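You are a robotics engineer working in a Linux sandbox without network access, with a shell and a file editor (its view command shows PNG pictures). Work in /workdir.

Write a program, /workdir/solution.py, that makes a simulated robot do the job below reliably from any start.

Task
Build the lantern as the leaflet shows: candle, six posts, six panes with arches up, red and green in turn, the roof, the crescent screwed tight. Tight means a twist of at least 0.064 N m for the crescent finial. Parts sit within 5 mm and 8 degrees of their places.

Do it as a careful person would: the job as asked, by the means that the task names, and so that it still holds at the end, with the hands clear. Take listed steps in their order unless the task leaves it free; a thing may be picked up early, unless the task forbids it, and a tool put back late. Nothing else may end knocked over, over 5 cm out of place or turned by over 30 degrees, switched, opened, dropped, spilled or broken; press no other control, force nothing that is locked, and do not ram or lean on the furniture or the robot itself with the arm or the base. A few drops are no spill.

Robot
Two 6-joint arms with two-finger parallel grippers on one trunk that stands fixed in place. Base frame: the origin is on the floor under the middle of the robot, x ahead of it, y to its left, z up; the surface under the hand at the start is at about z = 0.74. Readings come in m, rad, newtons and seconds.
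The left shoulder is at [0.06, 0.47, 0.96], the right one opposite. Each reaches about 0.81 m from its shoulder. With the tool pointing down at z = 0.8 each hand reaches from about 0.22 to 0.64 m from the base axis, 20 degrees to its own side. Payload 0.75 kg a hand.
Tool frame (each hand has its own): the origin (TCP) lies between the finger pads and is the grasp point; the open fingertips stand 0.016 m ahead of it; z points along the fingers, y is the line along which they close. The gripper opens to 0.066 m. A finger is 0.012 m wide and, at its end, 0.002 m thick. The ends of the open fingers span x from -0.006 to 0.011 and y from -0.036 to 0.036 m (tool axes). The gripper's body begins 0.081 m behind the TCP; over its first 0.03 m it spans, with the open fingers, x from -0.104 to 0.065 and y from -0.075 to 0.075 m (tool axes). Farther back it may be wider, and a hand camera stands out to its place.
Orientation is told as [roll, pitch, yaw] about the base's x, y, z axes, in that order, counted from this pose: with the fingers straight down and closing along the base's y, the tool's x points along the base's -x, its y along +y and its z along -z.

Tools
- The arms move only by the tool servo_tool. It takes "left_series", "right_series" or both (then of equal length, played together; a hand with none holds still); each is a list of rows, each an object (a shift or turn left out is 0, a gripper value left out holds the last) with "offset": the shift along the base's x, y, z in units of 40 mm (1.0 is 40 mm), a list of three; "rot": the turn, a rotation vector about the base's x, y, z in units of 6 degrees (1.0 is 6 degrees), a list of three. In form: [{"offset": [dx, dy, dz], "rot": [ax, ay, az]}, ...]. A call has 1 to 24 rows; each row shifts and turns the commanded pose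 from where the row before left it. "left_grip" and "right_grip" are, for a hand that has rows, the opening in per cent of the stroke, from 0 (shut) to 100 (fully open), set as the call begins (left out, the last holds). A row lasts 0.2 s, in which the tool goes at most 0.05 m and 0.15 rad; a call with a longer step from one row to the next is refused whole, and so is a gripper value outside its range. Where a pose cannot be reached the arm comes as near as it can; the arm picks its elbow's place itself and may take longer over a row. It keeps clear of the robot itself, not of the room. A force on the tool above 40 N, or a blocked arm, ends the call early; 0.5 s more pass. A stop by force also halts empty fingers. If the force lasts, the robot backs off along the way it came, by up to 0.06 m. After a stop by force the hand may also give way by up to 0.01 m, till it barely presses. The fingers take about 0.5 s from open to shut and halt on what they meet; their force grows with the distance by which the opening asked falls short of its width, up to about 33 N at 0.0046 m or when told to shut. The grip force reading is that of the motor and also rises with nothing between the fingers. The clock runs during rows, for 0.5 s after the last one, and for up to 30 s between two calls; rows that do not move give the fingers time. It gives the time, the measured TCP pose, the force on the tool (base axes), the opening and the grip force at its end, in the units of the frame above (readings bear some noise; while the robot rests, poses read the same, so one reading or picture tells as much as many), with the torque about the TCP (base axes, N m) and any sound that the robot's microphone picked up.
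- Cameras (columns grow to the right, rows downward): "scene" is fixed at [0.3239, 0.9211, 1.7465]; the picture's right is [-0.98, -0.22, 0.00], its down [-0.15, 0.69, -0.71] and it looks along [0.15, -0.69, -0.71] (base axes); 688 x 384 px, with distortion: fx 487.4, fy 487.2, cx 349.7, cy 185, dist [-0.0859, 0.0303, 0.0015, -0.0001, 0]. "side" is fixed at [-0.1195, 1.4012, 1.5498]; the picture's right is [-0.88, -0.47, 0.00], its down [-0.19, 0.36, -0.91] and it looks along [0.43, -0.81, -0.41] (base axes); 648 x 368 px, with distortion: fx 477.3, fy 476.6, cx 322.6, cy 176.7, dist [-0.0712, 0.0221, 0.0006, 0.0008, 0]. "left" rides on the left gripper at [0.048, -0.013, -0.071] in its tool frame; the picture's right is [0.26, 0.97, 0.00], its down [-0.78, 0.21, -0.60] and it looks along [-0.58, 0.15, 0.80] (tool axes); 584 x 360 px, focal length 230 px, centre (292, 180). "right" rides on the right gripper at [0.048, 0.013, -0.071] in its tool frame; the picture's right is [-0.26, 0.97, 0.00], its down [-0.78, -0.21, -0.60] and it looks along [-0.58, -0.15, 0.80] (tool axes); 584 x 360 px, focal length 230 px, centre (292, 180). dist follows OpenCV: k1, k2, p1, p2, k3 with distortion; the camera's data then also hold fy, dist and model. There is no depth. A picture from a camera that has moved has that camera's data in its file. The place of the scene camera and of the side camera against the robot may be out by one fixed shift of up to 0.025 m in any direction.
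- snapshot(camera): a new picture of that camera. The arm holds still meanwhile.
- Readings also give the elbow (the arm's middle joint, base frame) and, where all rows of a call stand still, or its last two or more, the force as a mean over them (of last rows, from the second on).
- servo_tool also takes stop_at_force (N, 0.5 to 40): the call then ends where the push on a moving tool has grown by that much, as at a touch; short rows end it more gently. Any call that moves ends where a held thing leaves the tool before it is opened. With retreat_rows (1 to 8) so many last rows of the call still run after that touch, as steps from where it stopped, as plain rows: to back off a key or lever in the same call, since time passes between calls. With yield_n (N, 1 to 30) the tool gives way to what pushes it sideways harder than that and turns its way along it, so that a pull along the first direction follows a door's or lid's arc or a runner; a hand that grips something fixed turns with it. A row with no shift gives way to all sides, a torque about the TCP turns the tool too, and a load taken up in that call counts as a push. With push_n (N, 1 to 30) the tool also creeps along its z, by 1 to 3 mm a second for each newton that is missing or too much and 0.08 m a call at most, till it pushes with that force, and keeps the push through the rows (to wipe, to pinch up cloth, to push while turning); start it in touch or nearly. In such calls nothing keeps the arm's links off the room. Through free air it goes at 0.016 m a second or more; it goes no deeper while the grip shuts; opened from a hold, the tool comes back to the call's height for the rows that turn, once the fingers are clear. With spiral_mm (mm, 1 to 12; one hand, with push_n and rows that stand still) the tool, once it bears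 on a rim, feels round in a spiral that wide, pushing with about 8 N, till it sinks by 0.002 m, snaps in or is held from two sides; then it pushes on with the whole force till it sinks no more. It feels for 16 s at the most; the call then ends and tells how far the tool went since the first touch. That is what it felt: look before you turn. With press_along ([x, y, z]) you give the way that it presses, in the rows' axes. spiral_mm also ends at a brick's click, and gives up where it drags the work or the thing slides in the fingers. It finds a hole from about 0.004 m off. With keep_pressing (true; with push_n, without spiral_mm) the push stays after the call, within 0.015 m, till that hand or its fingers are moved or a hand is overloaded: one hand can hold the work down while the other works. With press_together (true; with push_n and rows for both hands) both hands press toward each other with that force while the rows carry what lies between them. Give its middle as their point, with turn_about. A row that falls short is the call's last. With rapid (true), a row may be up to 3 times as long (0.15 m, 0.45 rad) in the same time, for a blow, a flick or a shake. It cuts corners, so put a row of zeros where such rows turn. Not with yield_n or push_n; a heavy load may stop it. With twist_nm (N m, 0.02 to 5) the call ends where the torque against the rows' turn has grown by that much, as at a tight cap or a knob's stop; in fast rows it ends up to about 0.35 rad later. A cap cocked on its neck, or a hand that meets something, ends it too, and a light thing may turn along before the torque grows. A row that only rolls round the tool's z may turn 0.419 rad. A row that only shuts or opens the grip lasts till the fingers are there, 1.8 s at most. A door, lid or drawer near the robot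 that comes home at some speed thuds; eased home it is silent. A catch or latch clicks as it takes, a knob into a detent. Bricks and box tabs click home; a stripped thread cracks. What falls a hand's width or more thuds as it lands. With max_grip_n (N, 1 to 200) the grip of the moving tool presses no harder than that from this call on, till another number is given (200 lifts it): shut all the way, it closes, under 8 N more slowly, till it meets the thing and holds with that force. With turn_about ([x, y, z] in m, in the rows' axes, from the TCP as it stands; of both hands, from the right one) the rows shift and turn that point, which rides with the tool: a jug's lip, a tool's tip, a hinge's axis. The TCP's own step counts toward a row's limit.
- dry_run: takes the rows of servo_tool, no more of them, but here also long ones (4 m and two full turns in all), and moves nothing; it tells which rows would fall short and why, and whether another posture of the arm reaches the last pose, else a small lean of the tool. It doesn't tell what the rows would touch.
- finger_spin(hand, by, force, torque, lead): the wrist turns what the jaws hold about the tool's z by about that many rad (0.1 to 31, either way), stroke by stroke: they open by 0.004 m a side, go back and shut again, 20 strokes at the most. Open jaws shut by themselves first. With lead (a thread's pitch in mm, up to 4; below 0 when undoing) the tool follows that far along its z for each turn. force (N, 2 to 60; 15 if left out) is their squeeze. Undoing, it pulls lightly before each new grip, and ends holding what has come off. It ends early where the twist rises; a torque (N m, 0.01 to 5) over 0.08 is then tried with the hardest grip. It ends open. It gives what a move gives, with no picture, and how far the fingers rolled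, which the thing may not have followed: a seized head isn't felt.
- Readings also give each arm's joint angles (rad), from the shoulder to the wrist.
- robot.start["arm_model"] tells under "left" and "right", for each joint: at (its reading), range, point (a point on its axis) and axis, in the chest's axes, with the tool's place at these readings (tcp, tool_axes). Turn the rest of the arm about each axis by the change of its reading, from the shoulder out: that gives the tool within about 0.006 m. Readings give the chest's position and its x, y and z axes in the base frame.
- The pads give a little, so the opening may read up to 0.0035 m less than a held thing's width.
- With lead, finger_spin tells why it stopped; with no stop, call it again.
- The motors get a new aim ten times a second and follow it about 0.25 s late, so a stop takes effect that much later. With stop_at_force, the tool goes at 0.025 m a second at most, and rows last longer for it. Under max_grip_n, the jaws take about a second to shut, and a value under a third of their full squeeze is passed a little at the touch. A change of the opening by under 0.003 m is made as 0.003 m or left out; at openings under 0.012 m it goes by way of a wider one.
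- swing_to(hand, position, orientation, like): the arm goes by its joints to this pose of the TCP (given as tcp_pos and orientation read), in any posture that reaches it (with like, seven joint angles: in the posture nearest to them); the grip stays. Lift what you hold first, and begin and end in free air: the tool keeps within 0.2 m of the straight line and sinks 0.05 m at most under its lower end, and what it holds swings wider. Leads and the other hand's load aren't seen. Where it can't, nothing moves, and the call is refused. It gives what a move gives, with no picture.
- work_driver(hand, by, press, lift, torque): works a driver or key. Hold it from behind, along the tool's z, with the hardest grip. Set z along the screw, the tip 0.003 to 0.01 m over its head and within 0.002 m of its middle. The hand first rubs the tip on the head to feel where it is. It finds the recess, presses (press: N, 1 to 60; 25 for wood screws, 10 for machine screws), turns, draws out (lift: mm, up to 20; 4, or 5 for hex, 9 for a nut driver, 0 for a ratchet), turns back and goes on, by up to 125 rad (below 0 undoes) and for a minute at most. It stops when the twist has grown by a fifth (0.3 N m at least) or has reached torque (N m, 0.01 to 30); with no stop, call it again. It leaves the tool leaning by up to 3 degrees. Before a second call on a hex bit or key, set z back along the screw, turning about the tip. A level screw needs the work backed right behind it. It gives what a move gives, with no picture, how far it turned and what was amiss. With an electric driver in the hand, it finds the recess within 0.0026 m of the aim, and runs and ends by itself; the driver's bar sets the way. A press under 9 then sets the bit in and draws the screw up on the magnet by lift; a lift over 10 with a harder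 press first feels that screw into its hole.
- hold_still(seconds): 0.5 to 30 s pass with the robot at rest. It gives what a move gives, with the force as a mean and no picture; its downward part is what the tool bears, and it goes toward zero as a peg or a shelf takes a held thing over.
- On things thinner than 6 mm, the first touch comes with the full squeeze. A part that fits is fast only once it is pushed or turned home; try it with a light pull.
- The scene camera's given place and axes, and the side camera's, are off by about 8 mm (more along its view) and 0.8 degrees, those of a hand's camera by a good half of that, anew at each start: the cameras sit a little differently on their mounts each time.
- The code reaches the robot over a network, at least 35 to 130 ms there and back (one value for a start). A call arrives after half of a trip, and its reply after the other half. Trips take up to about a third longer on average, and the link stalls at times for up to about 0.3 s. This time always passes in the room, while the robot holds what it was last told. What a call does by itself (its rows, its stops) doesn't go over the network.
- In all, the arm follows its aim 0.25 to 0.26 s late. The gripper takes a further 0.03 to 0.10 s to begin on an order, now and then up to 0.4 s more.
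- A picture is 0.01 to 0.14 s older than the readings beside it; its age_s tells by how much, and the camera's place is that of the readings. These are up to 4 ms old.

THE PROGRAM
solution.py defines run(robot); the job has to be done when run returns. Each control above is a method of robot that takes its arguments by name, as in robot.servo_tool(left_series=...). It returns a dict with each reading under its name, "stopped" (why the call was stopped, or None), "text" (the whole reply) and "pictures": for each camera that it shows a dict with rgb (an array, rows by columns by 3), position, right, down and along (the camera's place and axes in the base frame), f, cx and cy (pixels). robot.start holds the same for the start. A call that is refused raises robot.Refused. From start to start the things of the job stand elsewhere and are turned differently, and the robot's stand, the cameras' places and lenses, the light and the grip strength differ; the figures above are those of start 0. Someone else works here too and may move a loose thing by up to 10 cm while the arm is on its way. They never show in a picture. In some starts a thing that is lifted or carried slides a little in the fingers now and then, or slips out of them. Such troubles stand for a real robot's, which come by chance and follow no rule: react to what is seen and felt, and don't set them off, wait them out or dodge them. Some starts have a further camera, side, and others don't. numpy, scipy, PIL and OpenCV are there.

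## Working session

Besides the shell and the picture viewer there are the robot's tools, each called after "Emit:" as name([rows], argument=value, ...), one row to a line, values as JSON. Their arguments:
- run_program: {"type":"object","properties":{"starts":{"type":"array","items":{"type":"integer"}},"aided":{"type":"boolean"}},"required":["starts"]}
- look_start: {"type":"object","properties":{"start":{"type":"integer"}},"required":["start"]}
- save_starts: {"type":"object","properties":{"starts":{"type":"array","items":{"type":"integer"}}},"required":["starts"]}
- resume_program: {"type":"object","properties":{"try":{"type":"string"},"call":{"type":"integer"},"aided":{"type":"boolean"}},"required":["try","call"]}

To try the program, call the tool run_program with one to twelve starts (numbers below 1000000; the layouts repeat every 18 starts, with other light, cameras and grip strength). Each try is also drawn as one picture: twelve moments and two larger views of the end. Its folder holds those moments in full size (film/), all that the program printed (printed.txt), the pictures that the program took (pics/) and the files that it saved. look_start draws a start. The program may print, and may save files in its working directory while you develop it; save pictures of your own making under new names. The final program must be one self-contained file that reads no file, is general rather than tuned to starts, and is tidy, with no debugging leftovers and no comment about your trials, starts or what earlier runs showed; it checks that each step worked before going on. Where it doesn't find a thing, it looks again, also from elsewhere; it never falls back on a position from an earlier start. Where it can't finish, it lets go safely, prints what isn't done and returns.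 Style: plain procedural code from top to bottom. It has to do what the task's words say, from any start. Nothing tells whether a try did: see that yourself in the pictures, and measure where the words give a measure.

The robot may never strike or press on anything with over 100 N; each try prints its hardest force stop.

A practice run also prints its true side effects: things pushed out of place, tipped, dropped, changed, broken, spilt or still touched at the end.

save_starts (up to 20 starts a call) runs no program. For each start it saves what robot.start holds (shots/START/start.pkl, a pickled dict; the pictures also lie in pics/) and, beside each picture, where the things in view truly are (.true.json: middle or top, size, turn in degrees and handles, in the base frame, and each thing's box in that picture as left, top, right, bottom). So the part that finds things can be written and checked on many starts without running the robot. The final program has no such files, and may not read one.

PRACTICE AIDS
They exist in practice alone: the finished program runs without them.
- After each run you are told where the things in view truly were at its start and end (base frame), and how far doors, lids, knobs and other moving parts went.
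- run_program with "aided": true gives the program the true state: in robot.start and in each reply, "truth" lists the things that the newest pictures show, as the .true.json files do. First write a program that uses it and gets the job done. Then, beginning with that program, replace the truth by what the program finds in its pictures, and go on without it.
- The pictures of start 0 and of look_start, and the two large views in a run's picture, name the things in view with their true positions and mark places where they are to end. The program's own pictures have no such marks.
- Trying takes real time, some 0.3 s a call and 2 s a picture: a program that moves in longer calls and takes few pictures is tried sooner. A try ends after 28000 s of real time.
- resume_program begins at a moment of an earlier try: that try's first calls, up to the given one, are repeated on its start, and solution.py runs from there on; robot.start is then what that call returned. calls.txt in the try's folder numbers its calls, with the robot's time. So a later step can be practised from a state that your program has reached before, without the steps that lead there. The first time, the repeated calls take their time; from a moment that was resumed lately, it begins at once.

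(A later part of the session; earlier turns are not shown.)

```bash
cd /workdir; cat src/80_steps* src/85_screw* src/90_run*
```

```text
# ---------------------------------------------------------------- putting the parts together

RIM = {"candle": WELL_TOP - BASE_FLOOR, "post": SOCKET_TOP - BASE_FLOOR, "roof": 0.012}  # how deep a part sinks into its seat
ROOF_SEAT = shift(z=0.115)
SEATS = {}  # of the parts that are built in
PANE_LEAN = 0.2
# Where a pane's leading edge is sent: across the slot, above its floor, and then also the pane's lean.
PANE_DESCENT = [(0.008, 0.022), (0.005, 0.017), (0.001, 0.0115)]
PANE_CATCH = [(-0.005, 0.01, PANE_LEAN), (-0.004, 0.009, PANE_LEAN / 2), (-0.003, 0.008, 0.01), (-0.003, 0.007, -0.04), (-0.0015, 0.003, 0)]


def tool_for(name, support, place):
    """The tool's pose that brings what it holds to a place on a support."""
    return where(support) @ place @ inverse(FRAMES[name].local)


def off_seat(name, support, seat):
    """How far a thing is from a seat, along the seat's axes."""
    return (inverse(seat) @ relate(name, support)[0])[:3, 3]


def is_seated(name, support, seat):
    """Whether a thing, or one of its likenesses, sits in a seat."""
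    kind = FRAMES[name].kind
    steps = np.array([to_step(inverse(seat) @ relate(name, support)[0] @ same) for same in SAME_LOOK[kind]])
    if kind in ("post", "candle", "crescent"):
        steps[:, 5] *= 0.1
    step = steps[length(steps[:, 3:]).argmin()]
    note("seat", name, mm(step))
    return FRAMES[name].parent == support and length(step[:3]) < 0.0035 and length(step[3:]) < 0.11


def watch(hand, name, support):
    """Looks with both cameras at a thing that a hand works on and at its support, from elsewhere if need be."""
    seen = {*look(hand, support, name), *look(OTHER[hand], support, name)}
    for size in (0.002, 0.006):
        for missing in {name, support} - seen:
            slacken(missing, size)
            seen |= inspect(OTHER[hand], missing, *{name, support} - {missing})
    if {name, support} - seen:
        raise Trouble(f"the {FRAMES[name].kind} cannot be seen over the {support}")


def bring_over(name, support, place):
    """Carries a held thing to a place over its support, and the other hand to where it sees both."""
    hand = FRAMES[name].parent
    travel(hand, joints_for(hand, tool_for(name, support, place)))
    slacken(name, 0.0007)
    look(hand, support, name)
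    inspect(OTHER[hand], name, support)


def hover(name, support, place, tolerance):
    hand = FRAMES[name].parent
    move_straight(hand, tool_for(name, support, place))
    watch(hand, name, support)
    line_up(hand, tool_for(name, support, place), FRAMES[name].local[:3, 3], tolerance, 3)


def lower_in(name, support, seat):
    """Lowers a held thing straight into its seat; tells whether it went past the rim."""
    hand, rim = FRAMES[name].parent, RIM[FRAMES[name].kind]
    hover(name, support, shift(z=rim + 0.005) @ seat, 0.0006)
    note("hover", name, mm(off_seat(name, support, seat)))
    for height in (max(rim - 0.008, 0.001), 0.0):
        push_to(hand, tool_for(name, support, shift(z=height) @ seat))
        note("  down", mm(off_seat(name, support, seat)), LINK.reply[hand + "_ft_force"])
        if off_seat(name, support, seat)[2] > height + 0.0045:
            return False
    return True


def on_edge(seat, side, across, height, lean=PANE_LEAN):
    """A pane's pose with the leading edge of its foot so far before a slot's middle and above its floor."""
    return seat @ shift(0, side * across, height) @ spin(X, side * lean) @ shift(0, side * PANE_THICKNESS / 2)


def slide_in(name, seat, side):
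    """Draws the edge of a leaning pane over a slot till it catches, and stands it up; tells whether it went in."""
    hand = FRAMES[name].parent
    move_straight(hand, tool_for(name, "base", on_edge(seat, side, 0.014, 0.036)))
    hover(name, "base", on_edge(seat, side, 0.0105, 0.027), 0.001)
    note("hover", name, side, mm(off_seat(name, "base", seat)))
    for across, height in PANE_DESCENT:
        lead = shift(z=tool_at(hand, ARMS[hand].sent)[2, 3] - where(hand)[2, 3])
        push_to(hand, lead @ tool_for(name, "base", on_edge(seat, side, across, height)), 0.02)
        note("  sweep", mm(off_seat(name, "base", seat)), LINK.reply[hand + "_ft_force"])
    for across, height, lean in PANE_CATCH:
        if off_seat(name, "base", seat)[2] > 0.0108 or lean == 0:
            push_to(hand, lead @ tool_for(name, "base", on_edge(seat, side, across, height, lean)), 0.012 if lean == PANE_LEAN else 0.03)
            note("  down", mm(off_seat(name, "base", seat)), LINK.reply[hand + "_ft_force"])
    return off_seat(name, "base", seat)[2] < 0.008


def release(name, support):
    """Lets go of a thing on its support and looks how it stands."""
    hand = FRAMES[name].parent
    relax(hand)
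    let_go(hand, ARMS[hand].opening + 0.0013, support)
    loosen(name, spread((0.001, 0.001, 0.003), 0.02))
    slacken("base", 0.0005)
    seen = look(OTHER[hand], support, name) + look(hand, support, name)
    if name not in seen:
        find(name)


def spare_parts(kind):
    """The parts of a kind that are not built in; if one of them has left its rack, only that one."""
    names = [name for name, frame in FRAMES.items() if frame.kind == kind and name not in SEATS]
    return [name for name in names if FRAMES[name].parent != FRAMES[name].home[0]][:1] or names


def install(kind, seat):
    """Puts a candle, post, pane or roof into its seat in the base."""
    name, goal = get_hold(spare_parts(kind), [where("base") @ seat])
    hand, goal = FRAMES[name].parent, inverse(where("base")) @ goal
    outside = np.sign(goal[:3, 1] @ goal[:3, 3])
    side = min((outside, -outside), key=lambda side: 0.4 * (side != outside)
               + strain(joints_for(hand, tool_for(name, "base", on_edge(goal, side, 0.014, 0.036)))))
    note("install", name, hand, joints_for(hand, tool_for(name, "base", goal)))
    for attempt in range(4):
        if attempt:
            move_straight(hand, shift(z=0.016) @ where(hand), 0.04)
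            slacken(name, 0.001)
        else:
            bring_over(name, "base", shift(z=RIM[kind] + 0.018) @ goal if kind in RIM else on_edge(goal, side, 0.032, 0.04))
        if lower_in(name, "base", goal) if kind in RIM else slide_in(name, goal, side):
            break
    else:
        move_straight(hand, shift(z=0.014) @ where(hand), 0.04)
        raise Trouble(f"the {kind} does not go into its seat")
    release(name, "base")
    if not is_seated(name, "base", seat):
        raise Trouble(f"the {kind} does not sit right")
    SEATS[name] = seat


# ---------------------------------------------------------------- making room


def within_mat(points):
    """How far inside the mat's outline the outermost of some points lies, all in the mat's frame."""
    outline = BELIEF.mat_outline
    inward = unit(np.roll(outline, -2, axis=0) + np.roll(outline, -3, axis=0) - outline - np.roll(outline, -1, axis=0))
    return ((points[:, None, :2] - outline) * inward).sum(-1).min()


def on_mat(*ignore):
    """The things on the mat, in its frame, but for these and what rides on them."""
    return pack([(shape_of(name), relate(name, "mat")[0]) for name in things()
                 if rides_on(name, "mat") and not any(name == other or rides_on(name, other) for other in ignore)])


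def building_place():
    """Where on the mat the base is best built on: near enough for the left hand to come straight down on the roof."""
    here, room, options = FRAMES["base"].local, on_mat("base", "crescent"), []
    shoulders = [apply(inverse(where("mat")), SHOULDER[hand]) * (1, 1, 0) for hand in HANDS]
    for spot in CELLS[::2, ::2].reshape(-1, 3):
        left, right = length(shoulders - spot)
        if 0.45 < left < 0.6 and right < 0.75 and (inside := within_mat(spot[None])) > 0.058:
            cost = 5 * max(left, 0.505) + right + 2 * max(0, 0.085 - inside)
            options += [(cost + 0.01 * abs(yaw), pose(spot, here[:3, :3]) @ spin(Z, yaw)) for yaw in np.linspace(-0.45, 0.45, 7)]
    margin = min(0.008, gap([(SHAPES["base"], here)], room))
    return next((place for _, place in sorted(options, key=lambda option: option[0])
                 if all(gap([(SHAPES["base"], on_way)], room) > margin for on_way in way_to(place)[::-1])), here)


def way_to(place):
    """The base's poses on the mat, on its straight way to a place."""
    here = FRAMES["base"].local
    return [here @ from_step(part * to_step(inverse(here) @ place)) for part in np.linspace(0.15, 1, 10)]


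def free_places(name, keep_clear=()):
    """Poses in which a thing can rest on the mat, well away from other things and some more points."""
    shape, local = shape_of(name), FRAMES[name].home[1]
    taken = np.vstack([on_mat(name).cloud, *keep_clear])[:, :2]
    spots = CELLS[::7, ::7].reshape(-1, 3)
    spots = [spot for spot in spots if within_mat(spot[None]) > shape.radius + 0.005]
    shoulder = apply(inverse(where("mat")), SHOULDER["right"])
    spots.sort(key=lambda spot: max(length((spot - shoulder)[:2]), 0.45) - 4 * min(length(taken - spot[:2]).min() - shape.radius, 0.07))
    return [where("mat") @ resting(shape, spin(Z, yaw) @ local, spot) for spot in spots[:3] for yaw in np.arange(6) * np.pi / 3]


def set_down(name, places):
    """Puts a thing at one of some places on the mat."""
    goal = get_hold([name], places)[1]
    hand, grip = FRAMES[name].parent, inverse(FRAMES[name].local)
    travel(hand, joints_for(hand, shift(z=0.025) @ goal @ grip))
    move_straight(hand, shift(z=0.008) @ goal @ grip)
    push_to(hand, shift(z=-0.001) @ goal @ grip)
    relax(hand)
    let_go(hand, ARMS[hand].opening + 0.0013, "mat")
    put_on_mat(name, inverse(where("mat")) @ goal, 0.003)
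    find(name)


def move_base():
    """Draws the base to where both hands can work on it; the crescent is first put out of its way."""
    find("base")
    place = building_place()
    note("building place", mm((where("mat") @ place)[:3, 3]), [round(length((where("mat") @ place)[:2, 3] - SHOULDER[h][:2]), 3) for h in HANDS])
    if length(place[:3, 3] - FRAMES["base"].local[:3, 3]) < 0.012:
        return
    swept = [apply(on_way, SHAPES["base"].cloud) for on_way in way_to(place)]
    lying = apply(FRAMES["crescent"].local, SHAPES["crescent"].centre)
    if length((np.vstack(swept) - lying)[:, :2]).min() < 0.034:
        FRAMES["crescent"].home = ("mat", FRAMES["crescent"].local)
        set_down("crescent", free_places("crescent", swept))
        find("base")
    options = []
    for hand in HANDS:
        room = surroundings(hand, ["base", OTHER[hand]])
        for grip, same in product(GRIPS["base"], SAME_LOOK["base"]):
            tools = [frame @ same @ grip.tool for frame in (where("base"), where("mat") @ place)]
            pull = unit(tools[1][:3, 3] - tools[0][:3, 3]) @ unit(tools[0][:3, 3] - where("base")[:3, 3])
            cost = sum(tool_cost(hand, tool, 0.01) for tool in tools) - pull
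            if cost < 5 and all(has_room(hand, tool, grip.width, room) for tool in tools):
                options.append((cost, hand, same @ grip.tool, grip.width))
    if not options:
        raise Trouble("no grip on the base is within reach")
    _, hand, grip, width = min(options, key=lambda option: option[0])
    note("base grip", hand, _, joints_for(hand, where("base") @ grip))
    take(hand, "base", grip, width)
    goal = where("mat") @ place @ inverse(FRAMES["base"].local)
    push_to(hand, shift(z=0.008) @ where(hand))
    note("lifted", mm(where("base")[:3, 3]), LINK.reply[hand + "_ft_force"])
    push_to(hand, shift(z=0.008) @ goal, 0.05)
    note("drawn", mm(to_step(inverse(goal) @ where(hand))), LINK.reply[hand + "_ft_force"])
    push_to(hand, goal)
    relax(hand)
    let_go(hand, width, "mat")
    put_on_mat("base", resting(SHAPES["base"], spin(Z, heading(FRAMES["base"].local[:3, 0])), FRAMES["base"].local[:3, 3]), 0.004)
    look(hand, "base")
    find("base")
    note("base at", mm(to_step(inverse(place) @ FRAMES["base"].local)))
    if length(place[:3, 3] - FRAMES["base"].local[:3, 3]) > 0.015:
        raise Trouble("the base did not come along")


# ---------------------------------------------------------------- screwing the crescent on

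PITCH = 0.001
THREAD_TOP = 0.0085  # a nut lower than this above the knob has the stud in its hole
MOON_OPENING = 0.046  # open fingers pass round the moon
STROKE_END = 2.7  # the wrist's angle at the end of a stroke
TIGHT = 0.22  # N m at the wrist's motor: the twist asked for, the joint's friction and the reading's noise, with room to spare


def on_stud(height):
    """The crescent's pose on the roof, turned as it is now, with its nut so high above the knob."""
    return shift(z=KNOB_TOP + height) @ spin(Z, heading(relate("crescent", "roof")[0][:3, 0]))


def nut_height():
    return relate("crescent", "roof")[0][2, 3] - KNOB_TOP


def screwing_hand():
    """The hand that can come straight down on the lantern's top."""
    tool = where("roof") @ shift(z=STUD_TOP + 0.015) @ SCREW_GRIP.tool
    hand = max(HANDS, key=lambda hand: joints_for(hand, tool)[2])
    if joints_for(hand, tool)[2] < LOWEST_JOINTS[2]:
        raise Trouble("the lantern's top is out of reach")
    return hand


def get_moon(hand):
    """Gets the crescent's moon between a hand's fingers, with the nut's axis along them."""
    endings = {hand: [(0.0, SCREW_GRIP, None)], OTHER[hand]: []}
    if FRAMES["crescent"].parent not in HANDS:
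        find("crescent")
        pick_up("crescent", endings)
    for _ in range(4):
        local = FRAMES["crescent"].local
        if FRAMES["crescent"].parent != hand:
            hand_over("crescent", endings[hand])
        elif ARMS[hand].opening < 0.005 and local[2, 2] < -np.cos(0.07) and length(local[:2, 3]) < 0.005:
            return
        else:
            hand_over("crescent", [(grip.cost, grip) for grip in GRIPS["crescent"][1:]])
    raise Trouble("the crescent does not come straight into the fingers")


def roll(hand, angle):
    """Turns the wrist about the fingers and nothing else."""
    count = 1 + int(abs(angle) / 0.145)
    follow(hand, [ARMS[hand].sent + np.eye(6)[5] * angle * (step + 1) / count for step in range(count)], free=False)


def twist(hand):
    """The torque with which the wrist turns clockwise."""
    return np.dot(LINK.reply[hand + "_moment"], -where(hand)[:3, 2])


def leave_moon(hand, height):
    """Opens the fingers on a crescent that sits on the stud."""
    place = on_stud(height)
    relax(hand)
    set_grip(hand, MOON_OPENING)
    put("crescent", "roof", place, spread((0.0003, 0.0003, 0.0007), (0.01, 0.01, 0.08)))
    loosen("roof", spread((0.001, 0.001, 0.0003), (0.003, 0.003, 0.04)))


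def start_thread():
    """Sets the crescent on the stud and gives it its first half turn."""
    hand = screwing_hand()
    get_moon(hand)
    over = on_stud(0.026)
    over = over @ spin(Z, joints_for(hand, tool_for("crescent", "roof", over))[5] - STROKE_END + np.pi)
    ARMS[hand].palm = "turning palm"
    bring_over("crescent", "roof", over)
    for _ in range(5):
        hover("crescent", "roof", on_stud(0.016), 0.0005)
        note("hover", mm(off_seat("crescent", "roof", on_stud(0))))
        for height in (0.009, 0.002):
            push_to(hand, tool_for("crescent", "roof", on_stud(height)))
        slacken("crescent", 0.001)
        watch(hand, "crescent", "roof")
        note("down", mm(off_seat("crescent", "roof", on_stud(0))))
        if nut_height() < THREAD_TOP and length(off_seat("crescent", "roof", on_stud(0))[:2]) < 0.0025:
            break
        relax(hand)
        move_straight(hand, shift(z=0.014) @ where(hand), 0.04)
    else:
        raise Trouble("the crescent does not go onto the stud")
    height, pressed = nut_height(), on_stud(nut_height() - 0.004)
    follow(hand, [joints_for(hand, tool_for("crescent", "roof", pressed @ spin(Z, -angle)))
                  for angle in np.linspace(0, np.pi, 25)], free=False)
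    leave_moon(hand, height - PITCH / 2)


def take_moon(hand):
    """Turns an open hand back and closes it on the moon of the crescent on the stud."""
    arm = ARMS[hand]
    grip = min((same @ SCREW_GRIP.tool for same in SAME_LOOK["crescent"]),
               key=lambda grip: wrap(joints_for(hand, where("crescent") @ grip)[5] + STROKE_END - np.pi))
    goal = joints_for(hand, where("crescent") @ grip)
    if length((where("crescent") @ grip - where(hand))[:3, 3]) > 0.008:
        travel(hand, goal, MOON_OPENING)
    else:
        roll(hand, goal[5] - arm.joints[5])
    watch(hand, "crescent", "roof")
    move_straight(hand, where("crescent") @ grip)
    line_up(hand, where("crescent") @ grip, np.zeros(3), 0.0007, 2)
    note("moon", mm(nut_height()), mm(to_step(inverse(grip) @ relate(hand, "crescent")[0])), "roof", roof_turn())
    set_grip(hand, 0)
    if not 0.0007 < arm.opening < 0.0065:
        set_grip(hand, MOON_OPENING)
        raise Trouble(f"the {hand} hand missed the moon")


def turn_moon(hand, angle):
    """Turns the crescent clockwise."""
    before = ARMS[hand].joints[5]
    roll(hand, angle)
    turned = ARMS[hand].joints[5] - before
    FRAMES["crescent"].local = FRAMES["crescent"].local @ spin(Z, -turned) @ shift(z=-PITCH * turned / (2 * np.pi))


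def roof_turn():
    """How far the roof is turned anticlockwise from its seat."""
    return wrap(heading(relate("roof", "base")[0][:3, 0]), np.pi / 3)


def tighten():
    """Screws the crescent down, half a turn at a time and slowly at the end, till the twist is there."""
    hand = screwing_hand()
    ARMS[hand].palm = "turning palm"
    for _ in range(20):
        take_moon(hand)
        if nut_height() > 0.005:
            push_to(hand, shift(z=-0.003) @ where(hand))
        while ARMS[hand].joints[5] < STROKE_END - 0.05 and twist(hand) < TIGHT:
            turn_moon(hand, min(0.16 if nut_height() < 0.002 else 1.1, STROKE_END - ARMS[hand].sent[5]))
            note("  turn", ARMS[hand].joints[5], twist(hand), mm(ARMS[hand].opening))
        tight = twist(hand) >= TIGHT
        leave_moon(hand, max(nut_height(), 0))
        if tight:
            watch(hand, "crescent", "roof")
            note("tight", mm(nut_height()), roof_turn())
            if nut_height() < 0.002:
                return
    raise Trouble("the crescent does not come tight")


def straighten_roof():
    """Tightening drags the roof round on its posts; a far smaller twist turns it back."""
    hand = screwing_hand()
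    for _ in range(3):
        look(OTHER[hand], "base", "roof")
        if abs(roof_turn()) < 0.05:
            return
        take_moon(hand)
        back, before = roof_turn(), heading(on_stud(0)[:3, 0])
        roll(hand, back)
        note("  back", back, twist(hand))
        FRAMES["roof"].local = FRAMES["roof"].local @ spin(Z, -back)
        leave_moon(hand, nut_height())
        watch(hand, "crescent", "roof")
        note("straightened", roof_turn(), wrap(heading(on_stud(0)[:3, 0]) - before))
        if wrap(heading(on_stud(0)[:3, 0]) - before) > 0.06:
            tighten()


# ---------------------------------------------------------------- the job


def recover():
    """After trouble: finds out what the hands still hold, and takes them clear of what they touch."""
    for hand in HANDS:
        name, arm = held_by(hand), ARMS[hand]
        if name:
            set_grip(hand, 0)
            if arm.opening < 0.0007:
                note("LOST", name)
                attach(name, "mat")
                FRAMES[name].parent = None
            else:
                slacken(name, 0.002)


def attempt(step, *arguments):
    """Does a step, and tries it again after trouble."""
    for remaining in (3, 2, 1, 0):
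        try:
            return step(*arguments)
        except Trouble as trouble:
            note("TROUBLE", step.__name__, trouble)
            if not remaining:
                raise
            recover()


def farthest_first(seats, hand):
    return sorted(range(6), key=lambda index: -length((where("base") @ seats(index))[:3, 3] - SHOULDER[hand]))


def build():
    for hand in HANDS:
        swing(hand, PARKED[hand])
    survey()
    checkpoint("survey")
    attempt(install, "candle", shift(z=BASE_FLOOR))
    checkpoint("candle")
    attempt(move_base)
    checkpoint("base")
    for index in farthest_first(socket_pose, "left"):
        attempt(install, "post", socket_pose(index))
    checkpoint("posts")
    first = farthest_first(socket_pose, "right")[0]
    for step, kind in zip((-1, 0, 1, -2, -3, 2), 3 * ("red pane", "green pane")):
        attempt(install, kind, slot_pose(first + step))
    checkpoint("panes")
    attempt(install, "roof", ROOF_SEAT)
    checkpoint("roof")
    attempt(start_thread)
    checkpoint("started")
    attempt(tighten)
    checkpoint("tight")
    attempt(straighten_roof)


def run(robot):
    connect(robot)
    SEATS.clear()
    build()
    for hand in HANDS:
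        ARMS[hand].palm = "palm"
    for hand in HANDS:
        park(hand)
```

```bash
cd /workdir; cat dev/hooks.py dev/full.py dev/build.py dev/ed.py dev/ls.sh; cat dev/e14.py dev/e15.py | head -80; cat dev/show.py dev/lib.py
```

```text
# ======== development hooks
import pickle as _pk, time as _tm, json as _js, glob as _gl, os as _os, traceback as _tb
np.set_printoptions(precision=2,suppress=True,linewidth=200)
_LOG=open('log.txt','a'); _N=[0]; _CALL=[0]; _T0=_tm.time()
def log(*a): print(f"[{LINK.reply['time_s']:6.1f} c{_CALL[0]}]",*a,file=_LOG,flush=True)
def _state(): return dict(FRAMES=FRAMES,ARMS=ARMS,cov=BELIEF.cov,outline=BELIEF.mat_outline,SEATS=SEATS)
def _restore(s):
    FRAMES.clear(); FRAMES.update(s['FRAMES']); ARMS.clear(); ARMS.update(s['ARMS']); BELIEF.cov=s['cov']
    [vars(a).setdefault('palm','palm') for a in ARMS.values()]; BELIEF.mat_outline=s.get('outline'); SEATS.update(s.get('SEATS',{}))
_new_shot=new_shot
def new_shot(hand,picture):
    s=_new_shot(hand,picture); _N[0]+=1; s.n=_N[0]; _os.makedirs('s',exist_ok=True)
    st=_state(); st['cov']=st['cov'].astype(np.float64)
    _pk.dump(dict(hand=hand,pic={k:v for k,v in picture.items() if k!='rgb'},png=cv2.imencode('.png',picture['rgb'])[1],state=st,t=LINK.reply['time_s'],call=_CALL[0]),open(f's/{s.n}.pkl','wb'))
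    return s
class _Rb:
    def __init__(s,rb): s._rb=rb; s.start=rb.start; s.Refused=rb.Refused; s.truth=rb.start.get('truth')
    def __getattr__(s,k):
        f=getattr(s._rb,k)
        def g(**a):
            r=f(**a); _CALL[0]+=1
            if r.get('truth'): s.truth=r['truth']
            if r.get('stopped'): log('STOPPED',k,r['stopped'])
            snd=[l for l in str(r.get('text')).split('\n') if 'sound' in l.lower() or 'heard' in l.lower()]
            if snd: log('SOUND',snd)
            return r
        return g
def mm(v): return (np.asarray(v)*1e3).round(2)
def checkpoint(tag): _pk.dump(dict(_state(),call=_CALL[0],n=_N[0]),open(f'cp_{tag}.pkl','wb')); log('CHECKPOINT',tag,'call',_CALL[0])
def resume(robot,path):
    LINK.robot=_Rb(robot); LINK.lenses=_pk.load(open("/workdir/dev/lenses.pkl","rb")); reset_belief(); s=_pk.load(open(path,'rb')); _restore(s); _CALL[0]=s['call']; take_readings(robot.start)
def start_no(): return int(_os.getcwd().split('start')[-1].split('_')[0])
KIND={'lantern base':'base','battery candle':'candle','brass post':'post','red pane':'red pane','green pane':'green pane','lantern roof':'roof','crescent finial':'crescent'}
def truth_list(s):
    L=[]
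    for f in _gl.glob(f'/workdir/shots/{s%18}/pics/*.true.json'):
        for t in _js.load(open(f))['things']:
            if t['name'] in KIND and not any(length(np.array(t['centre'])-u['centre'])<.004 for u in L): L.append(t)
    return L
def from_truth(L,sig=1.):
    M=inverse(FRAMES['mat'].local); G=lambda n:[t for t in L if t['name'].endswith(n)]
    for n,k in (('base','base'),('roof','roof'),('candle','candle')):
        t=G(n)[0]; add_frame(k,'mat',M@shift(*t['centre'][:2],.752)@spin(Z,np.radians(t['yaw'])),spread((.001*sig,.001*sig,.0001),(.001,.001,.01*sig)),k)
    for n,k,PL in (('post','post rack',POST_PLACES),('pane','pane rack',PANE_PLACES)):
        c=np.mean([t['centre'] for t in G(n)],0); yaw=np.radians(np.median([t['yaw'] for t in G(n)])+90)
        T=shift(c[0],c[1],.752)@spin(Z,wrap(yaw,np.pi)); add_frame(k,'mat',M@T,spread((.002*sig,.002*sig,.0001),(.001,.001,.01*sig)),k)
        for i,p in enumerate(PL):
            t=min(G(n),key=lambda t:length((T@p)[:2,3]-t['centre'][:2]))
            add_frame(f'{n} {i}',k,p,spread((.0005,.0005,.0002),(.025,.01 if n=='pane' else .025,.02)),KIND[t['name']])
    t=G('finial')[0]; c=np.array(t['centre'])
    if t['tilt']<20: add_frame('crescent','mat',M@shift(c[0],c[1],.752)@spin(Z,np.radians(t['yaw'])),spread((.002,.002,.0001),(.002,.002,.03)),'crescent')
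    else:
        add_frame('crescent','mat',M@pose(c)@spin(Z,np.radians(t['yaw']))@spin(X,np.radians(t['tilt']))@shift(z=-.0285),spread(.002,.03),'crescent')

_run=None
def guarded(f):
    def g(robot):
        try: f(robot)
        except Exception: log(_tb.format_exc()); print('FAILED',_tb.format_exc().strip().split('\n')[-1])
    return g
def note(*a): log(*[np.round(x,2) if isinstance(x,(float,np.floating)) else x for x in a])
def log_fit(shot,name,fit,moved):
    log('  shot',shot.n,shot.hand,name,'none' if fit is None else f"{'' if merit(fit)>=GOOD_FIT else 'X'}{fit.quality:.2f}/{len(fit.trust)}/s{fit.surprise:.1f}{' MOVED' if moved else ''}")
_servo=servo
def servo(hand,rows,opening=None,**o):
    try: _servo(hand,rows,opening,**o)
    finally: print(_CALL[0],hand,len(rows),*np.r_[ARMS[hand].joints,ARMS[hand].aim,ARMS[hand].sag,ARMS[hand].opening,LINK.reply[hand+'_ft_force']].round(4),file=_SV,flush=True)
_SV=open('servo.txt','a')
_run=run
def run(robot): _run(_Rb(robot))
run=guarded(run)
import sys,glob
s=''.join(open(f).read() for f in sorted(glob.glob('/workdir/src/[0-9]*.py'))).rstrip()+'\n'
for f in sys.argv[1:]: s+='\n\n'+open('/workdir/dev/'+f+'.py').read()
compile(s,'solution.py','exec'); open('/workdir/solution.py','w').write(s)
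def sub(p,*pairs):
    import glob
    p=glob.glob('/workdir/src/'+p+'*.py')[0] if p[0].isdigit() else p
    s=open(p).read()
    for a,b in zip(pairs[::2],pairs[1::2]):
        assert s.count(a)==1,(p,a,s.count(a)); s=s.replace(a,b)
    open(p,'w').write(s)
def redef(p,name,new):
    """replace a top-level function"""
    import glob,re
    p=glob.glob('/workdir/src/'+p+'*.py')[0]; s=open(p).read()
    m=re.search(r'^def '+name+r'\(.*?(?=^\S|\Z)',s[:],re.S|re.M); a=m.start()
    m2=re.search(r'^[^\s)]',s[a+4:].split('\n',1)[1],re.M); b=len(s) if m2 is None else a+4+len(s[a+4:].split('\n',1)[0])+1+m2.start()
    open(p,'w').write(s[:a]+(new.strip('\n')+'\n\n\n' if new.strip() else '')+s[b:])
#!/bin/bash
# ls.sh run [pattern-to-drop]
grep -v "^\[.*\]   shot" /workdir/runs/$1/log.txt | sed 's/np.float64//g; s/  */ /g' | grep -v "${2:-zzzz}" | cut -c1-${W:-170}
def run(robot):
    s=start_no(); resume(robot,f'/workdir/runs/027_start{s}/cp_over.pkl'); name='crescent'; hand='left'; arm=ARMS[hand]
    def up(z): return shift(z=z)@spin(Z,heading(relate(name,'roof')[0][:3,0]))
    def rec(t): log(t,mm(to_step(inverse(up(KNOB_TOP))@relate(name,'roof')[0])),'q6 %.3f lag %.4f'%(arm.joints[5],arm.aim[5]-arm.joints[5]),LINK.reply[hand+'_ft_force'],LINK.reply[hand+'_moment'],mm(arm.opening))
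    follow(hand,[np.r_[arm.joints[:5],q] for q in np.linspace(arm.joints[5],-2.7,6)]); watch(name,'roof'); rec('turned back'); log('in hand',mm(to_step(FRAMES[name].local@SCREW_GRIP.tool)))
    move_straight(hand,tool_for(name,'roof',up(STUD_TOP+.008))); hover(name,'roof',up(STUD_TOP+.004),.0004); rec('hover')
    g=up(0)
    for z in (0,-.003,-.005): push_to(hand,tool_for(name,'roof',shift(z=STUD_TOP+z)@g)); rec(f'down {z}')
    slacken(name,.0005); look('right','roof',name); rec('seen'); checkpoint('on')
    for k in range(7):
        follow(hand,[arm.sent+(0,0,0,0,0,.78)],free=False); rec('turn')
        if k%2==0: slacken(name,.0005); look('right','roof',name); rec('seen')
    checkpoint('turned')
    push_to(hand,shift(z=.005)@where(hand)); rec('pull');slacken(name,.001); look('right','roof',name); rec('seen'); log(LINK.reply['text'])
run=guarded(run)
def run(robot):
    s=start_no(); resume(robot,f'/workdir/runs/028_start{s}/cp_turned.pkl'); name='crescent'; hand='left'; arm=ARMS[hand]
    def up(z): return shift(z=z)@spin(Z,heading(relate(name,'roof')[0][:3,0]))
    def rec(t): log(t,mm(to_step(inverse(up(KNOB_TOP))@relate(name,'roof')[0]))[:5],'q6 %.3f lag %.4f'%(arm.joints[5],arm.aim[5]-arm.joints[5]),LINK.reply[hand+'_moment'][2],mm(arm.opening),LINK.reply[hand+'_grasp_force'],'roof %.3f'%wrap(heading(relate('roof','base')[0][:3,0]),np.pi/3))
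    for stroke in range(14):
        relax(hand); set_grip(hand,.046); attach(name,'roof')
        follow(hand,[arm.joints-(0,0,0,0,0,np.pi*k/22) for k in range(1,23)]); FRAMES[name].local=FRAMES[name].local@spin(Z,np.pi)
        loosen('roof',spread(.0005,(.002,.002,.02))); loosen(name,spread((.0002,.0002,.0005),(.002,.002,.03))); look('right','base','roof',name); rec('open')
        goal=where(name)@SCREW_GRIP.tool; log('  off',mm(to_step(inverse(goal)@where(hand)))); move_straight(hand,goal); log('  off',mm(to_step(inverse(goal)@where(hand))))
        set_grip(hand,0); attach(name,hand); low=relate(name,'roof')[0][2,3]-KNOB_TOP<.0016; n=16 if low else 2
        if low: checkpoint(f'low{stroke}')
        for k in range(n):
            follow(hand,[arm.sent+(0,0,0,0,0,np.pi/n)],free=False); rec('  turn')
            if arm.aim[5]-arm.joints[5]>.035 or arm.opening>.004: break
        else: continue
        break
    relax(hand); set_grip(hand,.046); attach(name,'roof'); loosen('roof',spread(.0005,(.002,.002,.1))); loosen(name,spread((.0002,.0002,.0005),(.002,.002,.1))); look('right','base','roof',name); rec('end')
    move_straight(hand,shift(z=.03)@where(hand))
run=guarded(run)
"""show.py run n:name,name ... -> /tmp/s.png ; fits anew from the saved belief"""
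exec(open('/workdir/dev/lib.py').read())
run=sys.argv[1]; ims=[]; N=int(os.environ.get('N',420))
for a in sys.argv[2:]:
    n,_,names=a.partition(':'); shot=load(run,int(n)); raw=names.endswith('!'); names=names.rstrip('!')
    if not names: ims.append(square(shot.rgb,N)); continue
    fits=[fit_thing(shot,k) for k in names.split(',')]; print(n,[None if f is None else (round(f.quality,2),len(f.trust),round(f.surprise,1),(f.step*1e3).round(1)) for f in fits])
    u=np.vstack([f.edges.pixels for f in fits if f is not None]+[np.zeros((0,2))])
    if not len(u): ims.append(square(shot.rgb,N)); continue
    c=(u.min(0)+u.max(0))/2; r=(u.max(0)-u.min(0)).max()/2+12; box=np.r_[np.maximum(c-r,0),np.minimum(c+r,shot.size)]
    ims.append(drawfit(shot,[] if raw else fits,N,box))
k=max(1,1300//N); H=[max(i.shape[0] for i in ims[j:j+k]) for j in range(0,len(ims),k)]; out=np.zeros((sum(H),N*min(k,len(ims))+2,3),np.uint8)
for i,im in enumerate(ims): y=sum(H[:i//k]); out[y:y+im.shape[0],i%k*N:i%k*N+im.shape[1]]=im
cv2.imwrite('/tmp/s.png',out[...,::-1])
"""development: load the source parts as one namespace"""
import glob,pickle,time,sys,os
for _f in sorted(glob.glob('/workdir/src/[0-9]*.py')): exec(compile(open(_f).read(),_f,'exec'))
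np.set_printoptions(precision=4,suppress=True,linewidth=200)
sys.path.insert(0,'/workdir/dev')
from sheet import sheet
def rd(h,r): return pose(r[h+'_tcp_pos'],Rotation.from_euler('xyz',r[h+'_orientation']).as_matrix()@np.diag([-1.,1,-1]))
def campose(p):
    u,_,vt=np.linalg.svd(np.array([p['right'],p['down'],p['along']]).T); return pose(p['position'],u@vt)
def drawfit(shot,fits,n=450,box=None):
    E=[(f.edges,f.trust) if hasattr(f,'edges') else (f,np.ones(len(f.pixels))) for f in fits if f is not None]
    u=np.vstack([e.pixels for e,_ in E]+[np.zeros((0,2))])
    if box is None: box=np.r_[np.maximum(u.min(0)-8,0),np.minimum(u.max(0)+8,shot.size)] if len(u) else np.r_[0,0,shot.size]
    b=np.array(box).astype(int); im=shot.rgb[b[1]:b[3],b[0]:b[2]]; s=n/max(im.shape[:2]); im=cv2.resize(im,None,fx=s,fy=s,interpolation=cv2.INTER_CUBIC)
    for e,tr in E:
        for a,v,t in zip(e.pixels,e.normals,tr):
            c=(a-b[:2]+.5)*s-.5; d=np.array([-v[1],v[0]])*min(3,s*.7)
            cv2.line(im,tuple(((c-d)*16).astype(int)),tuple(((c+d)*16).astype(int)),(255,0,255) if t>.4 else (0,255,255),1,cv2.LINE_AA,4)
    return im
def square(im,n=450):
    k=n/max(im.shape[:2]); return cv2.resize(im,None,fx=k,fy=k,interpolation=cv2.INTER_AREA if k<1 else cv2.INTER_CUBIC)
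def load(run,n,restore=True):
    d=pickle.load(open(f'/workdir/runs/{run}/s/{n}.pkl','rb')); s=d['state']; d['pic']['rgb']=cv2.imdecode(d['png'],1)
    if not hasattr(BELIEF,'random'): reset_belief()
    FRAMES.clear(); FRAMES.update(s['FRAMES']); ARMS.clear(); ARMS.update(s['ARMS']); BELIEF.cov=s['cov']
    BELIEF.mat_outline=s.get('outline'); [vars(a).setdefault('palm','palm') for a in ARMS.values()]
    shot=new_shot(d['hand'],d['pic']); shot.hand=d['hand']; shot.t=d['t']; return shot
def state(path):
    reset_belief(); s=pickle.load(open(path,'rb')); FRAMES.clear(); FRAMES.update(s['FRAMES']); ARMS.update(s['ARMS']); BELIEF.cov=s['cov']; BELIEF.mat_outline=s.get('outline'); SEATS.update(s.get('SEATS',{})); [vars(a).setdefault('palm','palm') for a in ARMS.values()]; LINK.lenses=pickle.load(open('/workdir/dev/lenses.pkl','rb')); return s
def mm(v): return (np.asarray(v)*1e3).round(1)
def note(*a): print('   ',*a)
def wire(shot,shape,T,im,s=1,col=(0,255,0)):
    for _,e in shape.solids:
        lo,up=np.split(e,2)
        for a,b in zip(np.vstack([lo,lo,up]),np.vstack([up,np.roll(lo,1,0),np.roll(up,1,0)])):
            P=apply(T,np.linspace(a,b,30)); P=P[P[:,2]>.012]
            if len(P)>1: cv2.polylines(im,[(((project(shot,P)+.5)*s-.5)*16).astype(np.int32)],0,col,1,cv2.LINE_AA,4)
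    return im
def log_fit(shot,name,fit,moved): pass
```

```bash
cd /workdir; cat dev/dry.py dev/dryall.sh; ls runs/025_start2 runs/032_start2 | head -40; du -sh runs; df -h /workdir | tail -1
```

```text
"""dry.py layouts... : the job with a mock robot and perfect sight"""
exec(open('/workdir/dev/lib.py').read())
import json,traceback
_gl=glob;_js=json
H=open('/workdir/dev/hooks.py').read(); exec(H[H.index('KIND='):H.index('_run=None')])
np.set_printoptions(precision=2)
V=int(os.environ.get('V',0)); OUT=[]
def mm(v): return (np.asarray(v)*1e3).round(1)
def note(*a):
    if V or a[0] in ('TROUBLE',): print(f'  [{R.t:.0f}]',*a)
    if a[0]=='pick': OUT.append(f"{a[1][:2]}{a[2][0].upper()}{a[4]:.1f}")
    if a[0]=='handover': OUT.append('>')
    if a[0]=='install': OUT.append(f"e{a[3][2]:.1f}")
    if a[0]=='building place': OUT.append(str([float(x) for x in a[2]]+[round(float(length(a[1][:2]/1e3-apply(where('crescent'),Z*.028)[:2])),2)]))
def checkpoint(t): OUT.append('|')
class Mock:
    Refused=RuntimeError
    def __init__(s,n):
        s.start=pickle.load(open(f'/workdir/shots/{n}/start.pkl','rb')); s.t=0; s.w={h:.066 for h in HANDS}; s.next=0; s.shots=0
        s.q={h:arm_joints(h,rd(h,s.start)) for h in HANDS}; s.c={h:arm_chain(h,s.q[h]+SAG)[0] for h in HANDS}
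    def reply(s):
        r=dict(stopped=None,time_s=s.t,text='')
        for h in HANDS:
            T=arm_chain(h,s.q[h])[0]; r[h+'_tcp_pos']=T[:3,3]; r[h+'_orientation']=Rotation.from_matrix(T[:3,:3]@FINGERS_DOWN).as_euler('xyz'); r[h+'_gripper_width']=s.w[h]; r[h+'_ft_force']=0
        return r
    def go(s,h): a=arm_joints(h,s.c[h])-SAG; s.q[h]=np.clip(s.q[h],a-PLAY,a+PLAY)
    def servo_tool(s,**k):
        for h in HANDS:
            for row in k.get(h+'_series',[]):
                o=np.array(row.get('offset',(0,0,0)))*.04; r=np.array(row.get('rot',(0,0,0)))*ROW_TURN; assert length(o)<=.05 and length(r)<=.15
                s.c[h]=pose(s.c[h][:3,3]+o,turn(r)@s.c[h][:3,:3]); s.go(h); s.t+=.2
            if h+'_grip' in k: s.w[h]=k[h+'_grip']*.00066 or (s.next-.0013)
        s.t+=.6; return s.reply()
    def swing_to(s,hand,position,orientation,like):
        s.c[hand]=pose(position,Rotation.from_euler('xyz',orientation).as_matrix()@FINGERS_DOWN); s.go(hand); return s.reply()
    def snapshot(s,camera): s.shots+=1; s.t+=.2; return dict(pictures=s.start['pictures'])
def see(shot,name):
    e=visible_edges(shot,shape_of(name),relate(name,shot.camera)[0],obstacles(shot,name)); ok=len(e.slopes)>=20
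    if V>1: print('     see',shot.hand,name,len(e.slopes))
    if ok: accept(shot,name,SimpleNamespace(weight=e.slopes.T@e.slopes*.6,pull=np.zeros(6)))
    return ok
LAST={}
_gh=get_hold
def get_hold(*a): LAST['get_hold']=a; return _gh(*a)
_tr=travel
def travel(*a): LAST['travel']=a; return _tr(*a)
_take=take
def take(hand,name,grip,width): R.next=width; _take(hand,name,grip,width)
def search(name,shots=()): raise Trouble('search '+name)
def survey():
    from_truth(truth_list(S)); c=FRAMES['post rack'].local; a=wrap(heading(c[:3,0]),np.pi); p=FRAMES['pane rack'].local[:3,3]
    ys=[FRAMES[n].local[1,3]+d for n,d in (('post rack',.09),('roof',.09))]; y=(max(ys)+p[1]-.085)/2
    BELIEF.mat_outline=apply(shift(*c[:3,3])@spin(Z,a),rectangle(-.068,.262,-.657,.193,0))[:,:2]
    for h in HANDS:
        for v in OVERVIEWS[:3]: see(take_overview(h,v),'base')
        park(h)
if __name__=='__main__':
  for S in map(int,sys.argv[1:]):
    R=Mock(S); OUT.clear(); t=time.time()
    try: run(R)
    except Trouble as e: OUT.append('FAILED '+str(e)); pickle.dump(dict(FRAMES=FRAMES,ARMS=ARMS,cov=BELIEF.cov,outline=BELIEF.mat_outline,SEATS=SEATS,LAST=LAST),open(f'/tmp/fail{S}.pkl','wb'))
    print(S,f'cpu {time.time()-t:.0f} sim {R.t:.0f} shots {R.shots}',' '.join(OUT),flush=True)
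cd /workdir; A=${1:-"0 1 2 3 4 8 9 10 12"}; B=${2:-"17 11 5 6 7 13 14 15 16"}
(timeout 570 python3 dev/dry.py $A > /tmp/d1.txt 2>&1 &  timeout 570 python3 dev/dry.py $B > /tmp/d2.txt 2>&1; wait); cat /tmp/d1.txt /tmp/d2.txt | uniq -f2 | sed 's/poL[^|]*|/../; s/ shots [0-9]* | ca[^|]*|//; s/paR//g' | cut -c1-300
runs/025_start2:
calls.txt
cp_base.pkl
cp_candle.pkl
cp_panes.pkl
cp_posts.pkl
cp_roof.pkl
cp_survey.pkl
film
film.png
log.txt
pics
printed.txt
s
servo.txt
solution.py

runs/032_start2:
calls.txt
cp_started.pkl
cp_straight.pkl
cp_tight.pkl
film
film.png
log.txt
pics
printed.txt
s
servo.txt
solution.py
1.5G	runs
/dev/vda        252G  3.4G   78G   5% /
```

```bash
cd /workdir; bash dev/ls.sh 025_start2 "endings\|sweep\|  down" | head -70; ls -la --time-style=full-iso runs/025_start2 | head -20; bash dev/ls.sh 032_start2 "  turn" | head -40
```

```text
[ 5.7 c4] detect base 0.82
[ 28.4 c17] detect base 0.3
[ 32.4 c19] detect base 0.79
[ 50.0 c28] detect roof 0.78
[ 50.0 c28] detect post rack 0.67
[ 50.0 c28] detect pane rack 0.72
[ 50.0 c28] detect candle 0.77
[ 50.0 c28] detect crescent 0.78
[ 50.0 c28] CHECKPOINT survey call 28
[ 61.8 c30] pick candle left lean 0.39 [-0.25 -0.14 44.54] [-0.94 0.45 1.96 0.44 0.89 -2.09]
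[ 72.9 c37] at grip candle [ 0.43 0.25 1.16 -5.88 -2.57 1.04]
[ 73.8 c38] gripped 36.7 37.4
[ 75.2 c40] install candle left [-0.67 0.87 1.1 0.06 0.8 -0.27]
[ 87.3 c48] hover candle [0.05 0.18 7. ]
[ 88.2 c49] down [2.24 0.3 3.23] [1.3, 0.2, 8.1]
[ 89.2 c50] down [2.11 0.37 3.33] [-8.7, 6.4, 4.0]
[ 92.9 c55] seat candle [ 0.23 -3.38 5.11 -93.85 -117.84 0.59]
[ 92.9 c55] TROUBLE install the candle does not sit right
[ 97.5 c57] pick candle left lean 0.48 [-0.29 -0. 44.54] [-0.61 0.81 1.23 -0.22 0.65 0.49]
[ 106.3 c62] at grip candle [ 0.46 -0.16 -0.38 -2.82 6.09 1.35]
[ 107.8 c63] gripped 36.5 37.4
[ 109.3 c65] install candle left [-0.61 1. 0.81 -0.16 1.13 0.41]
[ 123.0 c75] hover candle [ 0.55 -0.05 11.21]
[ 124.2 c76] down [1.18 0.53 3.94] [10.3, -6.5, 12.3]
[ 125.2 c77] down [1.16 0.5 3.82] [0.2, 0.3, 10.9]
[ 128.6 c82] seat candle [ -0.27 -0.6 1.84 -47.7 0.89 -0.42]
[ 128.6 c82] CHECKPOINT candle call 82
[ 132.2 c84] building place [344. 56. 753.22] [(0.502), (0.598)]
[ 132.2 c84] base grip left -0.56 [-0.65 0.92 1.05 -0.24 1.06 0.93]
[ 145.6 c91] at grip base [ 0.16 0.74 -0.38 -3.98 2.99 -0.45]
[ 146.5 c92] gripped 9.5 9.3
[ 147.7 c93] lifted [548.97 85.74 754.96] [5.4, -4.0, -12.9]
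[ 152.6 c94] drawn [ 1.44 22.02 -3.46 -21.66 14.27 -17.9 ] [18.0, -7.1, -9.4]
[ 160.4 c101] base at [13.96 -7.88 0.09 -0.46 -1.77 25.49]
[ 160.4 c101] TROUBLE move_base the base did not come along
[ 160.4 c102] building place [344. 56. 753.49] [(0.502), (0.598)]
[ 160.4 c102] base grip left -0.83 [-1.01 0.62 1.64 -0.11 0.7 0.2 ]
[ 168.2 c107] at grip base [-0.31 0.39 0.25 1.7 -3.1 5.78]
[ 169.1 c108] gripped 9.5 9.3
[ 170.3 c109] lifted [358.15 64.04 754.2 ] [-0.8, 1.8, -15.1]
[ 171.4 c110] drawn [ 3.37 13. -1.25 -10.03 14.94 7.65] [14.1, -8.6, -11.2]
[ 180.2 c117] base at [ 12.19 -4.26 0.06 -0.03 0.23 -10.71]
[ 180.2 c117] CHECKPOINT base call 117
[ 188.6 c119] pick post 2 left lean 0.2 [ -1.2 0.69 107.43] [-0.52 0.1 2.16 -0.08 0.7 0.05]
[ 196.7 c125] at grip post 2 [ 1.57 -0.69 1.66 -0.27 12.12 1.96]
[ 197.6 c126] gripped 10.8 12.0
[ 199.0 c128] install post 2 left [-0.93 0.72 1.13 -0.12 1.13 0.28]
[ 212.0 c138] hover post 2 [ 0.19 -0.92 20.45]
[ 213.1 c139] down [ 0.51 -0.78 9.61] [3.1, -2.9, 4.2]
[ 214.3 c140] down [ 0.32 -0.79 -0.68] [2.7, -2.1, 8.2]
[ 218.0 c145] seat post 2 [-0.85 0.38 -0.52 4.33 3.21 0.51]
[ 226.2 c147] pick post 5 left lean 0.21 [ -1.2 0.69 107.43] [-0.63 -0.05 2.36 -0.04 0.64 -0.09]
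[ 232.8 c151] at grip post 5 [ 0.61 -0.35 1.27 -3.78 -0.03 0.86]
[ 233.7 c152] gripped 10.8 12.0
[ 235.3 c154] install post 5 left [-0.84 0.65 1.25 -0.02 1.07 -0.19]
[ 246.0 c164] hover post 5 [ 0.43 -0.31 19.78]
[ 247.1 c165] down [-0.98 0.24 13.03] [1.8, -0.9, 3.9]
[ 248.3 c166] down [-0.71 0.25 2.45] [2.8, -1.3, 2.6]
[ 252.0 c171] seat post 5 [-0.21 -0.26 -0.09 -2.8 1.07 0.12]
[ 259.1 c173] pick post 1 left lean 0.2 [ -1.38 0. 107.43] [-0.41 0.03 2.25 0.04 0.68 -0.45]
[ 265.8 c178] at grip post 1 [ 0.12 0.38 0.59 -3.01 2.89 3.81]
[ 266.8 c179] gripped 10.8 12.0
[ 268.3 c181] install post 1 left [-1.04 0.56 1.4 -0.09 1.01 0.17]
[ 285.4 c191] hover post 1 [-0.07 0.33 19.83]
[ 286.5 c192] down [ 0.96 -0.51 10.37] [1.6, -4.1, 4.3]
[ 287.7 c193] down [ 0.09 -0.62 -0.19] [1.8, -3.8, 8.5]
[ 291.4 c198] seat post 1 [ 1.21 0.63 -3.22 -20.38 -7.37 -0.08]
[ 297.6 c200] pick post 4 left lean 0.0 [ -2.6 1.5 107. ] [-0.45 -0.02 2.3 -0.07 0.88 0.11]
[ 303.0 c204] at grip post 4 [ 0.58 0.02 -0.68 4.25 -0.34 3.34]
[ 304.0 c205] gripped 10.8 12.0
total 2880
drwxr-xr-x  5 agent agent    4096 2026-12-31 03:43:54.129876015 +0000 .
drwxr-xr-x 53 agent agent    4096 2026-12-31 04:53:21.310051779 +0000 ..
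-rw-r--r--  1 agent agent   18683 1970-01-01 00:00:00.000000000 +0000 calls.txt
-rw-r--r--  1 agent agent  220737 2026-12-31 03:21:49.410718799 +0000 cp_base.pkl
-rw-r--r--  1 agent agent  220737 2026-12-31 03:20:40.841817248 +0000 cp_candle.pkl
-rw-r--r--  1 agent agent  222733 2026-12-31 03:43:01.192149578 +0000 cp_panes.pkl
-rw-r--r--  1 agent agent  221729 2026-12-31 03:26:22.373831653 +0000 cp_posts.pkl
-rw-r--r--  1 agent agent  222895 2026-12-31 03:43:29.510910943 +0000 cp_roof.pkl
-rw-r--r--  1 agent agent  218692 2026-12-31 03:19:09.225906396 +0000 cp_survey.pkl
drwxr-xr-x  2 agent agent    4096 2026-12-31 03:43:54.053876011 +0000 film
-rw-r--r--  1 agent agent 1296729 1970-01-01 00:00:00.000000000 +0000 film.png
-rw-r--r--  1 agent agent   42207 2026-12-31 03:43:29.510910943 +0000 log.txt
drwxr-xr-x  2 agent agent   20480 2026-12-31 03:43:29.416651165 +0000 pics
-rw-r--r--  1 agent agent       0 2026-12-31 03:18:03.984627422 +0000 printed.txt
drwxr-xr-x  2 agent agent    4096 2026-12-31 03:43:29.429874973 +0000 s
-rw-r--r--  1 agent agent   98130 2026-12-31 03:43:33.090609303 +0000 servo.txt
-rw-r--r--  1 agent agent   94886 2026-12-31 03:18:03.659542879 +0000 solution.py
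[1163.4 c873] hover [-0.75 0.43 10.29]
[1165.7 c877] down [-0.94 -0.11 7.26]
[1174.4 c881] CHECKPOINT started call 881
[1183.0 c887] moon 6.9 [-0.33 0. 0.6 0.19 -9.17 -0.78] roof -0.01
[1187.5 c890] turn 0.62 0.06 2.2
[1189.8 c891] turn 1.71 0.09 2.2
[1192.0 c892] turn 2.7 0.07 2.2
[1202.7 c900] moon 6.63 [-0.59 0.26 -0.09 0.18 -3.08 -7.7 ] roof -0.01
[1206.9 c903] turn 0.64 0.09 2.2
[1209.3 c904] turn 1.74 0.07 2.2
[1211.5 c905] turn 2.69 0.03 2.2
[1220.5 c911] moon 6.08 [-0.24 -0.61 0.17 -0.61 1.63 -3.9 ] roof -0.02
[1224.8 c914] turn 0.63 0.02 2.2
[1227.2 c915] turn 1.73 0.07 2.2
[1229.3 c916] turn 2.7 0.06 2.2
[1240.0 c924] moon 5.41 [ 0.46 -1.34 -0.7 -2.54 -3.79 -7.8 ] roof -0.02
[1244.3 c927] turn 0.63 0.05 2.2
[1246.6 c928] turn 1.73 0.07 2.2
[1248.8 c929] turn 2.7 0.04 2.2
[1257.3 c935] moon 4.93 [ 0.43 -0.13 1.13 -4.05 6.02 -4.26] roof -0.02
[1261.1 c937] turn 0.65 0.01 5.1
[1263.5 c938] turn 1.75 0.1 5.1
[1265.7 c939] turn 2.7 0.08 5.1
[1276.6 c947] moon 4.14 [-0.16 0.29 -0.87 5.91 0.12 -4.95] roof -0.15
[1280.4 c949] turn 0.64 0.07 2.2
[1282.8 c950] turn 1.75 0.08 2.2
[1285.0 c951] turn 2.7 0.07 2.2
[1295.1 c958] moon 3.6 [-0.53 0.03 0.34 2.43 -0.02 -6.21] roof -0.16
[1298.5 c960] turn 0.65 0.09 2.2
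[1300.8 c961] turn 1.75 0.06 2.2
[1303.0 c962] turn 2.7 0.09 2.2
[1312.4 c969] moon 3.21 [0.47 0.28 0.62 0.09 6.92 0.17] roof -0.17
[1316.0 c971] turn 0.66 0.02 2.2
[1318.3 c972] turn 1.76 0.03 2.2
[1320.5 c973] turn 2.7 0.05 2.2
[1329.9 c980] moon 2.8 [-0.09 -0.46 -0.66 3.34 -1.95 -1.54] roof -0.15
[1333.2 c982] turn 0.66 0.03 2.2
[1335.5 c983] turn 1.77 0.05 2.2
[1337.7 c984] turn 2.7 0.01 2.2
[1346.3 c990] moon 2.55 [ 0.08 0.58 -0.39 2.35 0.08 2.2 ] roof -0.14
```

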